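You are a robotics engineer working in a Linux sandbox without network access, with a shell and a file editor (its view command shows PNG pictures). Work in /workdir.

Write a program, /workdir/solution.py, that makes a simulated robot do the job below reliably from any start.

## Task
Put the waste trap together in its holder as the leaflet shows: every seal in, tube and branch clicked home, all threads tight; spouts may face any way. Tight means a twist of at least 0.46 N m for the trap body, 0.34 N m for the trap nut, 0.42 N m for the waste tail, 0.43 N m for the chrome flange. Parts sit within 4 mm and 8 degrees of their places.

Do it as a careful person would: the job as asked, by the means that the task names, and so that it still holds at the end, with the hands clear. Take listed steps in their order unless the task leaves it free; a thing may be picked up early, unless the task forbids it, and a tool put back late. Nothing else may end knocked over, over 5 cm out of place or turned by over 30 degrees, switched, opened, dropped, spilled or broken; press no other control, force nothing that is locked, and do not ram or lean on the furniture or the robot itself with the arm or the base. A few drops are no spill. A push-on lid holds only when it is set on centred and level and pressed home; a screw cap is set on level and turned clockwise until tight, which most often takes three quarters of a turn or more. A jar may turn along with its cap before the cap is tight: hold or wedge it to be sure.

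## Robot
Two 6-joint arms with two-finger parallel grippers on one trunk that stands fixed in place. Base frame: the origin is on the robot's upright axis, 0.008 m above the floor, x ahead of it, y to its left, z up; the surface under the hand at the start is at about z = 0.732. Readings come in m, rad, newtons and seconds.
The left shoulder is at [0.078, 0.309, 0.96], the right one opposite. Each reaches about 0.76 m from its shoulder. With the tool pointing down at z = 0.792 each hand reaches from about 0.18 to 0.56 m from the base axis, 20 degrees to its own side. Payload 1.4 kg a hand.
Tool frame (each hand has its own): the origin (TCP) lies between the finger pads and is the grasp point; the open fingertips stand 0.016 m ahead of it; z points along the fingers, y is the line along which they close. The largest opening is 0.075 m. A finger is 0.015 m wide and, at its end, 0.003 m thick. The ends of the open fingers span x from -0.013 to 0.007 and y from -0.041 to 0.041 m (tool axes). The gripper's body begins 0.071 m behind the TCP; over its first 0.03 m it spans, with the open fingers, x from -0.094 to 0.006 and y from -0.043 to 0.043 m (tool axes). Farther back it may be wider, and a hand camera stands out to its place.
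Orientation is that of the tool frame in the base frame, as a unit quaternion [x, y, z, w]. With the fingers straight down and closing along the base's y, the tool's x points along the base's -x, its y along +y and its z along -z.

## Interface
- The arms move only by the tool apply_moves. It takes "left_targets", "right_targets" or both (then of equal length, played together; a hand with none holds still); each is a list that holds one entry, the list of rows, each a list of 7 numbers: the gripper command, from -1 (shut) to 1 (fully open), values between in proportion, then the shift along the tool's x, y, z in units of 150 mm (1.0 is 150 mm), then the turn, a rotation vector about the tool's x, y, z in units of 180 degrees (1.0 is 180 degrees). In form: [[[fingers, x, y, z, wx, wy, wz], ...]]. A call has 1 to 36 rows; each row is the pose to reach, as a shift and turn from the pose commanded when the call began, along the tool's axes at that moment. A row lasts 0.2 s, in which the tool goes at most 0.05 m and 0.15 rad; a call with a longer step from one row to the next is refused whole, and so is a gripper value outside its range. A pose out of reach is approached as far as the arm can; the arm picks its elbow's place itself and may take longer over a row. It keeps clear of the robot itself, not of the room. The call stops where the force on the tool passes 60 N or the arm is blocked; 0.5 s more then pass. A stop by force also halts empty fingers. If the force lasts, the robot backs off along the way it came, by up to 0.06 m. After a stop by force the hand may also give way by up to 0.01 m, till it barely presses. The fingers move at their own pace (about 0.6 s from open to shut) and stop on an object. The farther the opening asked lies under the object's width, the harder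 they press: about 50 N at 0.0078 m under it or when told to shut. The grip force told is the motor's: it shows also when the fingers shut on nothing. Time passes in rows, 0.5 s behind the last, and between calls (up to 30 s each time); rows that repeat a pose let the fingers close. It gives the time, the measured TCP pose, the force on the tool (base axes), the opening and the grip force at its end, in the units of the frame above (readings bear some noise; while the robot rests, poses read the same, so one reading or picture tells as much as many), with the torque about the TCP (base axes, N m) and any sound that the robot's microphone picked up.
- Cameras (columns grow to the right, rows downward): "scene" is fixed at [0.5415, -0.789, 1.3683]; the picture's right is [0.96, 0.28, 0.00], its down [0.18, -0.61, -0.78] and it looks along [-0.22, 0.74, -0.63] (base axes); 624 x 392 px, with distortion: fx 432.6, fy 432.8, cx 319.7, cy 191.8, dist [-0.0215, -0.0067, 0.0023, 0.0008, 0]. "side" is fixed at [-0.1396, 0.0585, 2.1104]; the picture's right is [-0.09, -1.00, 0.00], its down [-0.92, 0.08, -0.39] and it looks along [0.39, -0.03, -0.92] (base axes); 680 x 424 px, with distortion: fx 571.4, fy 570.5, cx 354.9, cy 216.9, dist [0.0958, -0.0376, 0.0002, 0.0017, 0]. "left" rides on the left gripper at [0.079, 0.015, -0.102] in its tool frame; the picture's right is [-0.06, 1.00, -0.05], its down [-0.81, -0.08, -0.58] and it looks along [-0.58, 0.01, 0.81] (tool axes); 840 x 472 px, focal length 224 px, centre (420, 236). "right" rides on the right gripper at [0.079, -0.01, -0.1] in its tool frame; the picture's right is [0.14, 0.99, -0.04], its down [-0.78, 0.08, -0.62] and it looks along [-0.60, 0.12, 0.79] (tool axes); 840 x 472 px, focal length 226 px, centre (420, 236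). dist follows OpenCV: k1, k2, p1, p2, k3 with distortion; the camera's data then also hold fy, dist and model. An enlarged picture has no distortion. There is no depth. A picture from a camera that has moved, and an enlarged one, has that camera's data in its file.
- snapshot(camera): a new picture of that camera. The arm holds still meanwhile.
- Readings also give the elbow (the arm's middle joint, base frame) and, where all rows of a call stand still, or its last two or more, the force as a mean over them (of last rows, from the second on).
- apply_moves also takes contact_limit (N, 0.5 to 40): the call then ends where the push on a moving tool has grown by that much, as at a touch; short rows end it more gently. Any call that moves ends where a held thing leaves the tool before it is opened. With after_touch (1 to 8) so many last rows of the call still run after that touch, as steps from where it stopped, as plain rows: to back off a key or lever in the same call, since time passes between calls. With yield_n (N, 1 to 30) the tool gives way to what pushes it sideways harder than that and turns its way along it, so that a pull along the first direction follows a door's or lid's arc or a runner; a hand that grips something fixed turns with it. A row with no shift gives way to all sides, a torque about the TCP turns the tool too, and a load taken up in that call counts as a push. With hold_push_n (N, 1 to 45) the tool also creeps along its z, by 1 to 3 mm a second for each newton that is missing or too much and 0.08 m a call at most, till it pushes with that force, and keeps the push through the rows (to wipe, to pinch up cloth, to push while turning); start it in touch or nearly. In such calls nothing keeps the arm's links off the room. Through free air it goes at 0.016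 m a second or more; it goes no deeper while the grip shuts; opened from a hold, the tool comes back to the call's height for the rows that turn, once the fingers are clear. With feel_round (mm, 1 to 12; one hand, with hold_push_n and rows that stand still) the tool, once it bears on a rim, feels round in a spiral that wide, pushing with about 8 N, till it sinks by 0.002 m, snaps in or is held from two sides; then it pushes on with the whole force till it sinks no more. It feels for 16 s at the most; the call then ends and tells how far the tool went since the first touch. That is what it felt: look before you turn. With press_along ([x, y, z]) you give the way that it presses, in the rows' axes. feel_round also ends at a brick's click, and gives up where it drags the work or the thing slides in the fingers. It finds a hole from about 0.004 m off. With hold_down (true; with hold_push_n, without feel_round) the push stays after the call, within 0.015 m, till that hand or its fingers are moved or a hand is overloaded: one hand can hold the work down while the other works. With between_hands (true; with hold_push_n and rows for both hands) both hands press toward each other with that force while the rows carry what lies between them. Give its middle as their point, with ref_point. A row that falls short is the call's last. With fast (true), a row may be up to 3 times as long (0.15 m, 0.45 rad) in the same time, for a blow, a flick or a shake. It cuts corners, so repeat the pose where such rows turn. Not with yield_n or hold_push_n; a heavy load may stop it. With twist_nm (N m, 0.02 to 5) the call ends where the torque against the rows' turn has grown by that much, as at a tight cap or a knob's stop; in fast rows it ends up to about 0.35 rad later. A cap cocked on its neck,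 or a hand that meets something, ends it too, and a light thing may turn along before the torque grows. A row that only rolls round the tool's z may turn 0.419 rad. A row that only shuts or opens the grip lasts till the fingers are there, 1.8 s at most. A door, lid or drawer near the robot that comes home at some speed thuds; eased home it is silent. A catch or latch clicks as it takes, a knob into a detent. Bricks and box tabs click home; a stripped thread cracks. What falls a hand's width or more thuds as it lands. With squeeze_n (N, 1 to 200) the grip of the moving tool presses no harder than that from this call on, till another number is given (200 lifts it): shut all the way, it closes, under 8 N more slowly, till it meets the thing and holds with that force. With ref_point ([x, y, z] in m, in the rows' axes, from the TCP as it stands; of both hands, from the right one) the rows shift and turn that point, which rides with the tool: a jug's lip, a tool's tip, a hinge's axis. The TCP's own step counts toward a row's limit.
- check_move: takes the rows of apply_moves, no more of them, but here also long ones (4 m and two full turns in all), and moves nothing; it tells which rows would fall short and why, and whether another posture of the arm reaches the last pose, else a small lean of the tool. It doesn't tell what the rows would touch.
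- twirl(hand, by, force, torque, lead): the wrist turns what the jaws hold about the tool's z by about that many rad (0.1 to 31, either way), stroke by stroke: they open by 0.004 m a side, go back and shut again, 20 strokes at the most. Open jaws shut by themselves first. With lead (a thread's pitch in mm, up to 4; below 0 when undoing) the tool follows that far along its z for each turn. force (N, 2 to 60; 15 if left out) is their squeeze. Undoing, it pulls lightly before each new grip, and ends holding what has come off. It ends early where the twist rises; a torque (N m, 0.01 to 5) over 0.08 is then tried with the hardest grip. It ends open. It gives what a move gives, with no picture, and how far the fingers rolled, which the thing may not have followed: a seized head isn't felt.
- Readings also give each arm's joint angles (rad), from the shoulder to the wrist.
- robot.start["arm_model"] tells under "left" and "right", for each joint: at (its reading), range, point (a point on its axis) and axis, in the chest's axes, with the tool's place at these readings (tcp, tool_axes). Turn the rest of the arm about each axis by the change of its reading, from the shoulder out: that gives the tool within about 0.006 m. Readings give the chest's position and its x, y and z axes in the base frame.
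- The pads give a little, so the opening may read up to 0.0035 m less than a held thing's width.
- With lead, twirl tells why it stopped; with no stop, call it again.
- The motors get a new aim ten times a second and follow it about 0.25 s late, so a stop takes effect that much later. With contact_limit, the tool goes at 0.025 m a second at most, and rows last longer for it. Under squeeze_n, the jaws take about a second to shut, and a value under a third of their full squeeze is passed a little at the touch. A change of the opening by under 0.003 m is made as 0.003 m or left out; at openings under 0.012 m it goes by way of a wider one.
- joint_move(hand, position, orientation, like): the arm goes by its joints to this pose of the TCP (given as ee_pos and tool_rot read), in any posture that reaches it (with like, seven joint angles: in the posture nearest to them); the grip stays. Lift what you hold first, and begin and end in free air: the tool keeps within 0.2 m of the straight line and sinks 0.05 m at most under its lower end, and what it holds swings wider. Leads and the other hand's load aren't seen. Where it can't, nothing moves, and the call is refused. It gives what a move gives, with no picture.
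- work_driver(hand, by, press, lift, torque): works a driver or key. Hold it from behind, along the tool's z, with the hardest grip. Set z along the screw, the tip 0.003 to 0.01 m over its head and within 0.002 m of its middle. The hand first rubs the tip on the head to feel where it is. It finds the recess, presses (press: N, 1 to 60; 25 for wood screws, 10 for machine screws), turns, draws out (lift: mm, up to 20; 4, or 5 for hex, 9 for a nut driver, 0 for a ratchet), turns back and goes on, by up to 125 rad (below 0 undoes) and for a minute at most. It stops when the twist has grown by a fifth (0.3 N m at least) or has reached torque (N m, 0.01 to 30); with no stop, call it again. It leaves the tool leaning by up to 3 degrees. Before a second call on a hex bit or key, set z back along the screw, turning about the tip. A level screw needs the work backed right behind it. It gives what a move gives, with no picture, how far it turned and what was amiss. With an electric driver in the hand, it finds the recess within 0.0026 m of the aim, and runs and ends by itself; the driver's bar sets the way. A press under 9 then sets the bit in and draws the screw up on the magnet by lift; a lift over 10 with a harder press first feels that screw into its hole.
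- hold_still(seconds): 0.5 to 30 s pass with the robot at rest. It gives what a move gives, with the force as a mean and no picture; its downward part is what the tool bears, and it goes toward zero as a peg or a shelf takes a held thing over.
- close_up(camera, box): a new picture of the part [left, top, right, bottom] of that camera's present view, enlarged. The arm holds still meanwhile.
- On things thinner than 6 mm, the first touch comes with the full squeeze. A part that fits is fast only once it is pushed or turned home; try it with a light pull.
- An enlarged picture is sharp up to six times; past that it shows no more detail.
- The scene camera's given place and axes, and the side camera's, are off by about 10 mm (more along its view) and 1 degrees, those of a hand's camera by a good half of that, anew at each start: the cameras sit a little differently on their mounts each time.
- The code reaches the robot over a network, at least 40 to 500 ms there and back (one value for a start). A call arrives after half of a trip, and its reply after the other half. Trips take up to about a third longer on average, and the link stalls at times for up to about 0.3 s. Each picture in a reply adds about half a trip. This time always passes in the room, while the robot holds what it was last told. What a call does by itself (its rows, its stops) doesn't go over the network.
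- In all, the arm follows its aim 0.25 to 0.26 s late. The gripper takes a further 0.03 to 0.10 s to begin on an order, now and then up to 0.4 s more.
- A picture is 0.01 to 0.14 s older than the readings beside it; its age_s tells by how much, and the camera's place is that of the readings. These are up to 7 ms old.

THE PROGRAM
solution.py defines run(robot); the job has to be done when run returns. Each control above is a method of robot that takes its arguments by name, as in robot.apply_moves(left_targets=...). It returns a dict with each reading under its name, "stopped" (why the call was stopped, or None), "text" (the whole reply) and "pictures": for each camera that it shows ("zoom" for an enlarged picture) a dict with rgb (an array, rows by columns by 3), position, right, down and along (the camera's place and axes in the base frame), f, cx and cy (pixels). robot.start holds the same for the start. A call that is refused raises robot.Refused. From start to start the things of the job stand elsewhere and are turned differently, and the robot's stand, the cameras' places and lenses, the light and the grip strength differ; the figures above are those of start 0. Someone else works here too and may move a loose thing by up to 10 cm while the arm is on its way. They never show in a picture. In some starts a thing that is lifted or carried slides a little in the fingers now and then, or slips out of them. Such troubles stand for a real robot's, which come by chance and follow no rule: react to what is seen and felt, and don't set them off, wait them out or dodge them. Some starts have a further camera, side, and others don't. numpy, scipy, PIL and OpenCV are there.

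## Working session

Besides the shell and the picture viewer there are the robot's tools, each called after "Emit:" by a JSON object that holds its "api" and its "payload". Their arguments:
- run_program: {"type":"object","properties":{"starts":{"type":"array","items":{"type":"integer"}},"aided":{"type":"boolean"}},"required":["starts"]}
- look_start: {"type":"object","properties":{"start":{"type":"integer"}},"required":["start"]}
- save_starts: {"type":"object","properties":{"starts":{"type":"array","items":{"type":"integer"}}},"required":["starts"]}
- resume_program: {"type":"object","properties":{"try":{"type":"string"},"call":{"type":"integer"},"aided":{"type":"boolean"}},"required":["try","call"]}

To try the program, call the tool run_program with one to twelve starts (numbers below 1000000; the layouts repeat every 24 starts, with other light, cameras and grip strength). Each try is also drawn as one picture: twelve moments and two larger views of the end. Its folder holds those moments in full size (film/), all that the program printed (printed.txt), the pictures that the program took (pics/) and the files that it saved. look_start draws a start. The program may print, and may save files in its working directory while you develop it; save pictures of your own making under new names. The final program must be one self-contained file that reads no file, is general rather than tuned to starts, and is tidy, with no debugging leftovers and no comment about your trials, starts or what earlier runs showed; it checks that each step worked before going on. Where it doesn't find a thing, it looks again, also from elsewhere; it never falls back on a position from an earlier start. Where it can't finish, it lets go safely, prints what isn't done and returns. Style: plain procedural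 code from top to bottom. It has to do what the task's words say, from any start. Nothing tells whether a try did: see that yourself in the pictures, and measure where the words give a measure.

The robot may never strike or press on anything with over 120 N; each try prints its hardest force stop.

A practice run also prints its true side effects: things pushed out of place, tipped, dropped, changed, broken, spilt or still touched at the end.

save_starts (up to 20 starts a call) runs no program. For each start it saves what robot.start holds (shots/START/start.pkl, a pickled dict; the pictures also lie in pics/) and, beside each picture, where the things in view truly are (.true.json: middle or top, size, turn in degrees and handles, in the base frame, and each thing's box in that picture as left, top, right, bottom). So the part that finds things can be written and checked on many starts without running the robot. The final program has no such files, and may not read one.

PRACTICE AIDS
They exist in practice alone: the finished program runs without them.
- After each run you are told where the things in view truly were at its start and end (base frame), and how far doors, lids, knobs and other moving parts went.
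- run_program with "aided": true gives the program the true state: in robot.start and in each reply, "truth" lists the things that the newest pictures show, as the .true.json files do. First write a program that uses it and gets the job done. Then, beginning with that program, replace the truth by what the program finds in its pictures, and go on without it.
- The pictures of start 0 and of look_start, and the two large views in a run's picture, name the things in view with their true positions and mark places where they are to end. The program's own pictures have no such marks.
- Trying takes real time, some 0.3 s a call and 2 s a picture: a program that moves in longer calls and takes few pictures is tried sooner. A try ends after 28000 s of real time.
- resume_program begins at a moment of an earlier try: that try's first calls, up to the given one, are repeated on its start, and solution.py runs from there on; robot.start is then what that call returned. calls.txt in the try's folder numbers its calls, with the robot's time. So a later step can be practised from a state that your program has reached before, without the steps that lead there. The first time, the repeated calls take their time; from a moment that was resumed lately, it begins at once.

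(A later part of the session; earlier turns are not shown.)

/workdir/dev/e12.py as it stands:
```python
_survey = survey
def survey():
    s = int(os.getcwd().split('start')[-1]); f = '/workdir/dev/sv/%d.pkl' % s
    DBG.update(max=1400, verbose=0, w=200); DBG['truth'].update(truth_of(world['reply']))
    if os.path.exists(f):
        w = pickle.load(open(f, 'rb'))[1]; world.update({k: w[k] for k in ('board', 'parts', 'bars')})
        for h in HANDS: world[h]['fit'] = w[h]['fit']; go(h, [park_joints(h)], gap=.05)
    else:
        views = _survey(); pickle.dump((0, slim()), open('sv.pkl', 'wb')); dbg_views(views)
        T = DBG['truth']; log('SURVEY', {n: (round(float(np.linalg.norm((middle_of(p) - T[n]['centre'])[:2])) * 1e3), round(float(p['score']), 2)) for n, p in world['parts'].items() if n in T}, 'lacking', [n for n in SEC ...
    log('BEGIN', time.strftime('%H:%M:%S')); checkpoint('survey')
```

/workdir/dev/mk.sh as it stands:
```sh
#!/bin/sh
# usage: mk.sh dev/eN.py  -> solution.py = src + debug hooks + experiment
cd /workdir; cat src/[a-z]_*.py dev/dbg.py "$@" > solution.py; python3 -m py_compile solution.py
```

```bash
cd /workdir && cat src/j_work.py src/i_survey.py
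```

```text
# ---------------------------------------------------------------- picking up and putting down

def nearby(part):
    return [other for name, other in world["parts"].items()
            if name != part["name"] and np.linalg.norm(other["foot"] - part["foot"]) < 0.13]


def held_part(hand):
    position, axes = true_pose(hand)
    return moved(world[hand]["load"], position, turn_vector(axes), np.zeros(3))


def as_load(hand, part):
    position, axes = true_pose(hand)
    return moved(part, -position, turn_vector(axes.T), position)


def grips(hand, load):
    """Whether the fingers stand as far apart as the part is wide."""
    return max(load["width"] - 5 * MM, 1 * MM) < reading(hand, "finger_gap") < load["width"] + 2.5 * MM


def check_hold(hand):
    load = world[hand]["load"]
    if load and world[hand]["gap"] == 0 and not grips(hand, load):
        if world["reply"]["stopped"] or reading(hand, "finger_gap") < 1.2 * MM:
            world["missing"].add(load["name"])
            let_go(hand, held_part(hand))
            raise RuntimeError(f"the {load['name']} slipped out of the fingers")


def shown_in(view, points, others):
    """Which points are in the picture and hidden neither by the hand nor by the other parts."""
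    sight = points + np.arange(1, 90, 1.5)[:, None, None] * MM * unit(view["place"] - points)
    shown = in_picture(view, points) & ~behind_hand(view, points)
    for other in others:
        shown &= ~inside_part(other, sight).any(0)
    return shown


def colour_share(part, view, others=()):
    """The share of a part, as far as it is not hidden, that shows its colour in a view."""
    points = points_within(part)
    points = points[shown_in(view, points, others)]
    return float(np.mean(colour_match(part["name"], [view], points) > 0.03)) if len(points) > 8 else 0.0


def ring_outline(part, view, others):
    """Points on a ring's outline in a view, and their directions; the edges' normals point away from the ring."""
    corners, (first, second) = section(part["name"]), across_axes(part["axis"])
    angles = np.arange(60)[:, None] * np.pi / 30
    out = np.cos(angles) * first + np.sin(angles) * second
    points, directions = part["foot"] + corners[:, :1, None] * out + corners[:, 1:, None] * part["axis"], np.cross(part["axis"], out)
    across = (project(view, points) * edge_normals(view, points.mean(0), directions)).sum(-1)
    points = np.r_[points[across.argmax(0), range(60)], points[across.argmin(0), range(60)]]
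    shown = shown_in(view, points, [part, *others])
    return points[shown], np.r_[directions, -directions][shown]


def colour_steps(view, pixels, normals, reach):
    """For each point, how many pixels along its normal the ring's colour ends, and how clearly."""
    width = 8
    steps = np.arange(-np.ceil(2 * reach) - width, np.ceil(2 * reach) + width) / 2 + 0.25
    match = cv2.remap(view["match"], np.float32(pixels[:, None] + steps[:, None] * normals[:, None]), None, cv2.INTER_LINEAR)
    means = np.lib.stride_tricks.sliding_window_view(match, width, axis=1).mean(-1)
    clear, places = np.maximum(means[:, :-width] - means[:, width:], 0), steps[width - 1:-width] + 0.25
    best = (clear * np.exp(-0.4 * (places / reach) ** 2)).argmax(1)
    return places[best], clear[range(len(best)), best] ** 2


def locate_ring(guesses, view, others):
    """Fit a ring to the outline of its colour, starting from each guess. Returns the best fit and the share of its outline found."""
    colours, found = cv2.GaussianBlur(view["rgb"], (0, 0), 0.8), []
    odds = (likeness(guesses[0]["name"], colours) / (likeness("paper", colours) + likeness("board", colours) + 0.11)) ** 2
    view["match"] = odds / (odds + 1)
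    for part in guesses:
        for reaches in ((4, 2.5), (2.5, 1.5), (1, 0.6)):
            outline = ring_outline(part, view, others)
            part = moved(part, *fit_edges([(view, *outline)], middle_of(part), 4 * MM, 10 * DEG, reaches, colour_steps)[:2])
        (part,), edges = refine([part], [view], others, 1 * MM, 2 * DEG, reaches=(0.7, 0.5, 0.4))
        share = fit_edges([(view, *ring_outline(part, view, others))], middle_of(part), 1e-6, 1e-6, [0.7], colour_steps)[2]
        share *= len(outline[0]) / (len(outline[0]) + 15)
        found.append((share * (edges + 0.2), part, share))
    return max(found, key=lambda result: result[0])[1:]


def scattered(part, shift=3 * MM):
    """A part as it is, and a little shifted and tilted in many ways."""
    return [part] + [moved(part, shift * way, 8 * DEG * tilt) for way, tilt in np.random.default_rng(0).normal(size=(15, 2, 3))]


def see_part(hand, name):
    """Measure a loose part from near by."""
    part, others = world["parts"][name], nearby(world["parts"][name])
    view, share = look(hand, box_around(part, 0.016)), 0.0
    if not (name in RINGS and over_trap(part)):
        for guess in [part] + [moved(part, 0, 14 * DEG * way) for way in heading(np.arange(8) * np.pi / 4)]:
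            (seen,), edges = refine(measure([guess], view, others, 0.014, 0.014, 4 * DEG)[0], [view], others, tilt_spread=4 * DEG)
            part, share = (seen, edges) if edges > 1.15 * share else (part, share)
            if share > 0.55:
                break
    if name in RINGS and share < 0.55:
        part, share = max((part, share), locate_ring(scattered(part), view, others), key=lambda result: result[1])
    if share < 0.3 or (share < 0.65 and colour_share(part, view, others) < 0.5):
        doubt(name)
        raise RuntimeError(f"the {name} is not where it was")
    if name in RINGS and on_bar(part) and part["axis"][2] > np.cos(5 * DEG):
        world["bars"] = [part if bar["name"] == name and np.linalg.norm(bar["foot"] - part["foot"]) < 0.04 else bar for bar in world["bars"]]
    world["parts"][name] = part
    return part


def step_at_top(tube, view):
    """From 0 to 1, how dark a line runs between the tube's end face and its flank, as at a step but not at a chamfer."""
    top, axis = top_of(tube), tube["axis"]
    sideways = unit(np.cross(axis, view["place"] - top))
    angles = np.arange(-66, 66, 1)[:, None, None] * DEG
    radii, depths = (np.interp(np.arange(33), [0, 8, 24, 32], knots)[:, None] * MM for knots in ([14.2, 15.1, 16, 16], [0, 0, 1.2, 3]))
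    points = top + radii * (np.cos(angles) * np.cross(sideways, axis) + np.sin(angles) * sideways) - depths * axis
    shades = cv2.remap(np.float32(view["rgb"]).mean(-1), np.float32(project(view, points)), None, cv2.INTER_LINEAR)
    shades = shades.reshape(11, 12, 33).mean(1)
    brim = np.minimum(np.maximum.accumulate(shades, 1), np.maximum.accumulate(shades[:, ::-1], 1)[:, ::-1])
    return (brim - shades).max(1).mean() / (np.ptp(shades, axis=1).mean() + 10)


def orient_tube():
    """Look at the dip tube's ends from near by; the end with the step is its foot."""
    tube, steps = world["parts"]["dip tube"], [0.25, 0.25]
    for end in range(2):
        options = [(3.5, None, None)]
        for hand in HANDS:
            q, sight = viewpoints(hand, top_of(tube), 0.03)
            slant = np.arccos(-unit(sight) @ tube["axis"]) / DEG
            options += zip(((slant - 53) / 10) ** 2 + 200 * (np.linalg.norm(sight, axis=1) - 0.14) ** 2 + 3 * unit(sight)[:, 2], [hand] * len(q), q)
        _, hand, q = min(options, key=lambda option: option[0])
        if hand:
            take_turn(hand)
            travel(hand, q, rest=2)
            tube = see_part(hand, "dip tube")
            view = look(hand, box_around(tube, 6 * MM)[8:])
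            seen = measure([tube], view, nearby(tube), 3 * MM, 3 * MM, 4 * DEG)[0]
            steps[end] = step_at_top(refine(seen, [view], nearby(tube), tilt_spread=4 * DEG)[0][0], view)
        tube = world["parts"]["dip tube"] = turned_over(tube)
    log('#%d ENDS' % DBG['n'], r1(steps, 1, 2))
    if steps[0] > steps[1]:
        world["parts"]["dip tube"] = turned_over(tube)


def see_load(hand, view, others=()):
    """Measure where the held part sits in the fingers."""
    held = held_part(hand)
    if held["name"] in RINGS:
        held, share = locate_ring(scattered(held), view, others)
    else:
        (slid,), slid_share = measure([held], view, others, tilt_spread=4 * DEG)
        (held,), share = refine([held], [view], others, tilt_spread=4 * DEG)
        held, share = (slid, slid_share) if slid_share > share + 0.05 else (held, share)
    if held["name"] == "basin stopper":  # the grip squashes it, so its size does not tell how far off it is
        sight = unit(middle_of(held) - view["place"])
        held = moved(held, ((middle_of(held_part(hand)) - middle_of(held)) @ sight) * sight)
    if share > 0.25:
        world[hand]["load"] = as_load(hand, held)


def note_miss(hand, load):
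    """Remember a hold that failed. After a few of them the part is looked for anew."""
    world["missed"].append((hand, load["side"], load["lean"]))
    if len(world["missed"]) % 3 == 0:
        doubt(load["name"])


def hover_over(hand, load):
    """Bring the open fingers over a loose part, as it is seen from there. Returns its pose, the spin and the joint angles."""
    for looked in range(5):
        cost, pose, spin = best_grasp(hand, load, world["parts"][load["name"]], staying=looked > 0)
        if cost == np.inf:
            break
        hover = joints_holding(hand, load, pose["foot"] + hover_height(pose) * UP, spin, pose["axis"])
        if looked and is_at(hand, hover, 16, 16) and np.abs(hover - true_joints(hand))[4:].max() < 18 * DEG:
            return pose, spin, hover
        travel(hand, hover, opening_for(load), rest=1)
        see_part(hand, load["name"])
    note_miss(hand, load)
    raise RuntimeError(f"the {load['name']} cannot be gripped as planned")


def lift_off(hand, grasp, clear, hover):
    """Lift what was gripped. A ring that jams on its bar comes free when it is pushed the way the fingers point."""
    load = world[hand]["load"]
    for ahead in (3 * MM, 12 * MM):
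        go(hand, [clear + fine_step(hand, clear, ahead * true_pose(hand)[1][:, 2] * [1, 1, 0]), hover], speed=0.5)
        if load["name"] not in RINGS or is_at(hand, hover, 25, 22):
            return
        go(hand, [clear, grasp], speed=0.5)
    let_go(hand, held_part(hand))
    note_miss(hand, load)
    raise RuntimeError(f"the {load['name']} sticks fast")


def pick(hand, load):
    """Take a loose part into the given hold, and lift it unless it is already started on the trap."""
    name = load["name"]
    take_turn(hand)
    pose, spin, hover = hover_over(hand, load)
    off_bar = name in RINGS and not on_bar(pose)
    lowest = 2.5 * MM * (name not in RINGS) if is_lying(pose) else max(tips_under(load) - 0.5 * MM, 0) * off_bar
    path = [joints_holding(hand, load, pose["foot"] + (lowest + height) * UP, spin, pose["axis"])
            for height in (hover_height(pose) - 0.015, 0.008, 0.004, 0.002, 0)]
    go(hand, path[:-1], speed=0.4)
    settle(hand, path[-1], 1.8, 0.8 if is_soft(name) else 1.5, 6)
    if is_at(hand, path[-1], 4, 2 if name in RINGS else 3.5):
        command(hand, [], grip=0)
    if world[hand]["gap"] or not grips(hand, load):
        note_miss(hand, load)
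        rise(hand, 0.03, grip=opening_for(load))
        raise RuntimeError(f"the grasp missed the {name}")
    axes = true_pose(hand)[1]
    world[hand]["load"] = dict(load, spout=world["parts"].pop(name)["spout"] @ axes,
                               foot=load["foot"] + (miss(hand, path[-1]) - lowest * UP) @ axes * [1, 0, 1])
    if not is_started(pose):
        lift_off(hand, path[-1], path[1], hover)
        see_load(hand, look(hand, box_around(held_part(hand), 0.012)))


def let_go(hand, part):
    opening = opening_for(world[hand]["load"])
    world[hand]["load"], world["parts"][part["name"]] = None, part
    rise(hand, hover_height(part), grip=opening)


def free_spots(hand, name):
    """Places on the board with room for a part, the handiest first."""
    board = world["board"]
    spots = board["centre"] + np.reshape(np.mgrid[-0.13:0.11:0.02, -0.32:0.33:0.02, 0:1].T, (-1, 3)) @ board["axes"].T
    room = room_distance(spots + 0.01 * UP, [name]) - (SPOUTS[name][2] if name in SPOUTS else radius_of(name))
    worth = np.minimum(room, 0.035) - 0.5 * np.maximum(beyond_board(spots) + 0.09, 0)
    for user in (hand, nearest_hand(world["parts"]["trap cup"]["foot"])):
        worth -= 0.8 * (np.linalg.norm((spots - shoulder(user))[:, :2], axis=1) - 0.45) ** 2
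    chosen = []
    for index in np.argsort(-worth):
        if room[index] > 0.008 and all(np.linalg.norm(spots[index] - spot) > 0.035 for spot in chosen):
            chosen.append(spots[index])
    return chosen[:10]


def best_place(hand, load):
    """Cost, pose and spin of the best way to put a held part on the board: upright, else with its top toward the arm, else on its top."""
    name, options = load["name"], [(np.inf, None, 0.0)]
    spots, lying = free_spots(hand, name), max(TOPPLED.get(name, [90])[0], 80)
    ways = [(0, 0, 0)] + [(8 + abs(angle) / 15, lying, angle) for angle in (0, 40, -40, 80, -80, 130, -130, 180)] + [(30, 180, 0)]
    for extra, tilt, angle in ways:
        for rank, spot in enumerate(spots if min(option[0] for option in options) > extra else []):
            pose = toppled(name, spot, azimuth_of(shoulder(hand) - spot) + angle * DEG, tilt * DEG)
            cost, spin = best_spin(hand, load, pose, 0.03, carried=True)
            options.append((cost + extra + 0.05 * rank, pose, spin))
    return min(options, key=lambda option: option[0])


def put_down(hand):
    """Stand the held part on a free spot of the board, or lay it there."""
    cost, pose, spin = best_place(hand, world[hand]["load"])
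    if cost == np.inf:
        raise RuntimeError(f"there is no place to put the {world[hand]['load']['name']} down")

    def at(height):
        return joints_holding(hand, world[hand]["load"], pose["foot"] + height * MM * UP, spin, pose["axis"])

    travel(hand, at(30))
    see_load(hand, look(hand, box_around(held_part(hand), 0.012)))
    for height in range(8, -21, -4):
        go(hand, [at(height + 3), at(height + 1), at(height)], speed=0.3)
        if (held_part(hand)["foot"] - pose["foot"])[2] > (height + 4) * MM and reading(hand, "ft_force")[2] > 1:
            break
    go(hand, [true_joints(hand)])
    part = held_part(hand)
    let_go(hand, dict(pose, foot=part["foot"], spout=part["spout"]))


def plan_relay(part):
    """The cheapest way to bring a part to a handier place, standing if that can be: cost, hand and hold."""
    loads, best = ways_to_hold(part["name"], LEANS), (np.inf, None, None)
    if part["name"] in FOOT_GRIPS:
        loads = ([load for load in loads if part["name"] == "dip tube" or -56 * DEG < load["lean"] < 101 * DEG]
                 + [by_foot(load) for load in loads if not -124 * DEG < load["lean"] < 79 * DEG])
    if part["spout"].any() and all(best_grasp(hand, load, part)[0] > 12 for hand in HANDS for load in loads):
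        loads += [by_spout(load) for load in loads]
    grasps = [(*best_grasp(hand, load, part), hand, load) for hand in HANDS for load in loads]
    for cost, pose, spin, hand, load in sorted(grasps, key=lambda grasp: grasp[0] + abs(grasp[4]["lean"])):
        cost += 2 * max(abs(load["lean"]) / DEG - 45, 0) / 45
        if cost < best[0]:
            axes = arm_at(hand, joints_holding(hand, load, pose["foot"], spin, pose["axis"]))[1]
            cost += best_place(hand, dict(load, spout=part["spout"] @ axes))[0]
            best = min(best, (cost, hand, load), key=lambda option: option[0])
    return best


def fetch(name):
    """Take a part into a hold in which it can be fitted, if need be by way of a handier place. Returns the hand."""
    for _ in range(5):
        if name == "blue washer" and (len(world["missed"]) > 1 or not on_bar(world["parts"][name])):
            world["washer on bar"] = False
        cost, hand, load = plan_fitting(world["parts"][name])
        direct = cost < 4.5 or is_started(world["parts"][name])
        if not direct:
            relay = plan_relay(world["parts"][name])
            direct = cost < relay[0] + 2
            cost, hand, load = (cost, hand, load) if direct else relay
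        if cost > 100:
            doubt(name)
            raise RuntimeError(f"the {name} is out of reach")
        pick(hand, load)
        if direct and not (is_soft(name) and tips_under(world[hand]["load"]) > 5 * MM):
            return hand
        put_down(hand)
    raise RuntimeError(f"the {name} did not come into a useful hold")


# ---------------------------------------------------------------- the survey

def survey():
    """Look over the board with both hands, calibrate the arms from these pictures, and find the parts."""
    views = []
    for hand in HANDS:
        go(hand, [park_joints(hand)], gap=0.05)
    for hand in HANDS:
        mounted = False
        for pose in SURVEY_POSES:
            go(hand, [survey_joints(hand, pose)], rest=2)
            views.append(look(hand))
            if not mounted:
                fingers = finger_edges(hand, true_joints(hand), 0.085)[0]
                mounted = calibrate_mount(look(hand, np.r_[fingers, fingers + 0.02 * true_pose(hand)[1][:, 2]]))
        go(hand, [park_joints(hand)])
    calibrate([locate_camera(view) for view in views])
    find_board(views)
    find_parts(views)
    board = world["board"]
    for hand in HANDS:
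        for far in (0.11, -0.09):
            spot, taken = board["centre"] + board["axes"] @ [far, 0.32 * SIDE[hand], 0], []
            for _ in range(2):
                taken += view_from_above(hand, spot, taken)
            views += taken
    calibrate(views)
    find_board(views)
    find_parts(views)
    for name in [name for name in SECTIONS if name not in world["parts"]]:
        world["parts"].update({name: part for part in find_again(name, views, world["board"]["area"] + [[-0.04], [0.04]])})
    return views


def trust_in(guess, views):
    """A guess counts less if few views show it, if it is at the board's edge, or if it has proved wrong before."""
    refuted = sum(np.linalg.norm(middle_of(guess) - middle_of(wrong)) < (20 if is_lying(guess) else 6) * MM
                  and guess["axis"] @ wrong["axis"] > 0.95 for wrong in world["refuted"])
    return (0, 0.35, 0.85, 1)[len(best_views(views, guess, 3))] * 0.7 ** (refuted + int(beyond_board(middle_of(guess)) > 0))


def find_again(name, views, area):
    """Find a part that has been moved or has fallen, whichever way up it is now."""
    others = [part for other, part in world["parts"].items() if other != name]
    feet = [(name, board_height() + raised) for raised in (0, -BOARD_STEP, BAR_HEIGHT)[:2 + (name in RINGS)]]
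    guesses = standing_guesses(feet, views, area)
    if name not in EITHER_WAY_UP:
        guesses += [dict(guess, score=0.9 * guess["score"]) for guess in standing_guesses(feet[:1], views, area, flipped=True)]
    if name not in RINGS or all(guess["score"] < 0.3 for guess in guesses):
        guesses += [dict(guess, score=0.9 * guess["score"]) for guess in lying_guesses(name, views, area, others)]
    guesses = [dict(guess, score=guess["score"] * trust_in(guess, views)) for guess in guesses]
    log('  guesses', [(r1(g['foot'], 1e3, 0), r1(g['axis']), round(float(g['score']), 2)) for g in sorted(guesses, key=lambda g: -g['score'])[:4]])
    return [with_spout(part, views) for part in share_out(guesses, others) if part["score"] > 0.2]


def hover_over_trap(hand, name, spare=0.0):
    """Bring an empty hand over the place of a part on the trap, if it gets there with some reach to spare."""
    (cost, spin), load = min(((fitting_spin(hand, load, spare), load) for load in ways_to_hold(name, range(20, 61, 10))),
                             key=lambda option: option[0][0] + option[1]["lean"])
    if cost < np.inf:
        take_turn(hand)
        travel(hand, joints_holding(hand, load, rim_for(name) + 0.04 * UP, spin), FULL_GAP, rest=1)
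    return cost < np.inf


def check_trap(name):
    """Look with one hand, then with the other, whether a part is on the trap."""
    for hand in HANDS:
        if hover_over_trap(hand, name):
            if is_on_trap(hand, name):
                return True
            del world["parts"][name]
    return False


def search(name):
    """Look for a part, first round its last known place, then all over the board."""
    board, last = world["board"], world["parts"].pop(name, None)
    spots = [board["centre"] + board["axes"] @ [far, aside, 0] for aside in (-0.3, -0.15, 0.15, 0.3) for far in (-0.08, 0.09)]
    if last and name in SEATS and over_trap(last) and check_trap(name):
        return
    if last:
        spots = [np.r_[last["foot"][:2], board_height()], *sorted(spots, key=lambda spot: np.linalg.norm(spot - last["foot"]))]
    found = []
    for spot in spots:
        hand, views = nearest_hand(spot), []
        for _ in range(3):
            views += view_from_above(hand, spot, views)
        dbg_views(views)
        found += find_again(name, views, np.array([spot[:2] - 0.15, spot[:2] + 0.15])) if views else []
        if any(part["score"] > 0.38 or name in RINGS for part in found):
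            break
    if not found:
        raise RuntimeError(f"the {name} is nowhere to be seen")
    world["parts"][name] = max(found, key=lambda part: part["score"])
    world["missing"].discard(name)


def doubt(name):
    """Give up the place at which a part was thought to be."""
    world["missing"].add(name)
    world["refuted"].append(world["parts"][name])
```

```bash
cd /workdir && sh dev/mk.sh dev/e12.py && cp -r src dev/src_bak_043 && cat dev/dbg.py && cat dev/lg.sh
```

```text
import pickle, time, os
np.set_printoptions(precision=4, suppress=True, linewidth=170)
DBG = dict(n=0, truth={}, log=None, img=0)
def log(*a):
    if DBG['log'] is None: DBG['log'] = open('log.txt', 'w')
    print(*a, file=DBG['log'], flush=True)
def truth_of(reply): return {t['name']: t for t in reply.get('truth', [])}
def r1(v, k=1, d=1): return np.round(np.asarray(v) * k, d).tolist()
def rep(hand, tag=''):
    r = world['reply']; q = read_joints(hand); p = true_pose(hand)[0]
    if 'trap cup' in world.get('parts', {}): p = p - world['parts']['trap cup']['foot']
    log('#%d' % DBG['n'], tag, hand[0], 'p', r1(p, 1e3), 'a-q', r1(world[hand]['aim'] - q, 1 / DEG), 'F', r[hand + '_ft_force'], 'Tz', r[hand + '_ft_torque'][2], 'g', r1(r[hand + '_finger_gap'], 1e3), r[hand + '_gripper_force'], r.get('sound') or r.get('sounds') or '', (r['stopped'] or '')[:90])
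def slim(): return {k: v for k, v in world.items() if k not in ('robot', 'reply', 'filled', 'within')}
def pack(v, q=None):
    v = {k: x for k, x in v.items() if k not in ('tensor', 'maps', 'cache', 'match')}
    v['rgb'] = cv2.imencode('.png', v['rgb'])[1] if q is None else cv2.imencode('.jpg', v['rgb'], [cv2.IMWRITE_JPEG_QUALITY, q, cv2.IMWRITE_JPEG_SAMPLING_FACTOR, cv2.IMWRITE_JPEG_SAMPLING_FACTOR_444])[1]
    return v
def checkpoint(tag):
    pickle.dump((DBG['n'], slim()), open('ck%d.pkl' % DBG['n'], 'wb')); log('CHECKPOINT', DBG['n'], tag)
def restore(robot, path):
    DBG['n'], w = pickle.load(open(path, 'rb')); world.clear(); world.update(w); world.update(robot=robot, reply=robot.start); world.setdefault('missing', set()); world.setdefault('missed', []); world.setdefault('tipped', False); world.setdefault('popped', False); world.setdefault('refuted', []); world.setdefault('spouts', {})
_call = call
def call(control, **a):
    DBG['calls'] = DBG.get('calls', 0) + 1; assert DBG['calls'] < DBG.get('max', 400)
    r = _call(control, **a); DBG['n'] += 1; DBG['truth'].update(truth_of(r))
    for l in r.get('text', '').split('\n'):
        if control not in ('close_up', 'snapshot') and l and not l.startswith(('left', 'right', 'chest', 'time_s', 'stops so far')): log('#%d TEXT' % DBG['n'], l[:DBG.get('w', 90)])
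    return r
_measure = measure
def measure(parts, view, others=(), *a, **k):
    out, share = _measure(parts, view, others, *a, **k); os.makedirs('m', exist_ok=True); DBG['img'] += 1
    pickle.dump(dict(view=pack(view, 93), before=parts, after=out, others=others, share=share, truth=dict(DBG['truth']), args=(a, k)), open('m/%03d_%d.pkl' % (DBG['n'], DBG['img']), 'wb'))
    if DBG.get('verbose', 1): log('  measure', DBG['n'], parts[-1]['name'], 'moved', r1(middle_of(out[-1]) - middle_of(parts[-1]), 1e3), 'tilt', r1(out[-1]['axis'][:2], 1 / DEG), 'share %.2f' % share)
    return out, share
def rel(name):
    T = DBG['truth']
    if name not in T or name not in SEATS or 'trap cup' not in T or SEATS[name][0] not in T: return ''
    base = SEATS[name][0]
    return 'T %s t%s ct%s' % (r1(tpos(name)[0] - tpos(base)[0] - height_of(base) / MM * UP, 1, 0), T[name]['tilt'], T[base]['tilt'])
_settle = settle
def settle(hand, q, *a, **k):
    n = DBG['n']; F = turn(-q[0] * UP); e0 = miss(hand, q); r = _settle(hand, q, *a, **k); log('  settle', DBG['n'] - n, r1(F @ e0, -1e3), r1(F @ miss(hand, q), -1e3)); return r
def sounds():
    return [l[:120] for l in world['reply']['text'].split('\n') if not l.startswith(('left', 'right', 'chest', 'time_s', 'stopped'))] or ''
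def dbg_look(hand, name, tag):
    rep(hand, tag); part = held_part(hand) if world[hand]['load'] else seated(name); measure([part], look_at_joint(hand, part), upper_stack(), 2 * MM, 2 * MM); log('   ', rel(name), 'cup tilt', DBG['truth']['trap cup']['tilt'])
_see_joint = see_joint
def see_joint(hand):
    _see_joint(hand); n = world[hand]['load']['name']; h = held_part(hand); o = h['foot'] + MOUTHS.get(n, 0) * h['axis'] - rim_for(n)
    log('#%d joint' % DBG['n'], r1(o, 1e3), round(askew(h) / DEG), 'F', r1(reading(hand, 'ft_force'), 1, 0), 'ax', r1(stack_axis()[:2], 1 / DEG), rel(n))
_locate_ring = locate_ring
def locate_ring(guesses, view, others, *a, **k):
    part = guesses[0]; out, share = _locate_ring(guesses, view, others, *a, **k); os.makedirs('m', exist_ok=True); DBG['img'] += 1
    pickle.dump(dict(view=pack(view, 93), before=[part], after=[out], others=others, share=share, truth=dict(DBG['truth']), ring=rim_for(part['name'])), open('m/%03d_%d.pkl' % (DBG['n'], DBG['img']), 'wb'))
    return out, share
def yaws(): return 'yaws %s' % [DBG['truth'].get(n, {}).get('yaw') for n in ('trap cup', 'hose branch') if n in world['fitted']]
_pick = pick
def pick(hand, load):
    log('#%d PICK' % DBG['n'], load['name'], hand, 'lean %d' % round(load['lean'] / DEG), load['side'], 't %d' % world['reply']['time_s']); _pick(hand, load); l = world[hand]['load']
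    log('#%d picked' % DBG['n'], 'gap', r1(reading(hand, 'finger_gap'), 1e3), 'off', r1(middle_of(l) - middle_of(load), 1e3), r1(l['axis'] - load['axis'], 1 / DEG))
def tpos(name):
    T = DBG['truth']; t = T[name]; c = np.array(t['centre'], float)
    if name in SPOUTS: c = c - heading(t['yaw'] * DEG) * (t['size'][0] - t['size'][1]) / 2
    return (c - height_of(name) / 2 * UP - T['trap cup']['centre'] + 0.026 * UP) / MM, t['tilt']
_print = print
def print(*a, **k):
    if 'file' in k: _print(*a, **k)
    else: log('#%d ERR' % DBG['n'], *a)
_fit = fit
def fit(name):
    try: _fit(name)
    finally: log('RESULT', name, rel(name), 'seat', SEATS[name][1], 't %d' % world['reply']['time_s'], time.strftime('%H:%M:%S'))
    checkpoint(name)
def dbg_joint(hand):
    keep = dict(world['parts']), world[hand]['load']; log('   (dbg)'); see_joint(hand); world['parts'], world[hand]['load'] = keep
def dbg_views(views):
    pickle.dump(([pack(v, 93) for v in views], slim(), dict(DBG['truth'])), open('views%d.pkl' % DBG['n'], 'wb'))
def begin(robot):
    s = int(os.getcwd().split('start')[-1]); wake(robot); DBG['truth'].update(truth_of(robot.start)); f = '/workdir/dev/sv/%d.pkl' % s
    if os.path.exists(f):
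        w = pickle.load(open(f, 'rb'))[1]; world.update({k: w[k] for k in ('board', 'parts', 'bars')})
        for h in HANDS: world[h]['fit'] = w[h]['fit']; go(h, [park_joints(h)], gap=.05)
    else:
        survey(); pickle.dump((0, slim()), open('sv.pkl', 'wb'))
    log('BEGIN', time.strftime('%H:%M:%S')); return s
if 'run' in globals():
    _run = run
    def run(robot):
        import traceback
        try: _run(robot)
        except Exception: log('CRASH', traceback.format_exc()); _print('CRASH')
        log('SPOUTS', {n: round((azimuth_of(v) / DEG - DBG['truth'][n]['yaw'] + 180) % 360 - 180) for n, v in world['spouts'].items() if n in DBG['truth']})
        log('FINAL', {n.split()[0 if n in RINGS else -1]: rel(n) for n in SEATS if n in world['fitted']})
#!/bin/sh
# lg.sh run [pattern]
grep -v -e '  settle' -e '(dbg)' -e CHECK -e '^$' -e '^\[.stops' /workdir/runs/$1/log.txt | sed -e 's/\.0\b//g' -e 's/, / /g' -e 's/cup tilt/ct/' -e "s/\['stops so far: [0-9]*'\]//" -e 's/ a-q \[[^]]*\]//' | grep -E "${2:-.}" | cut -c1-${3:-130}
```

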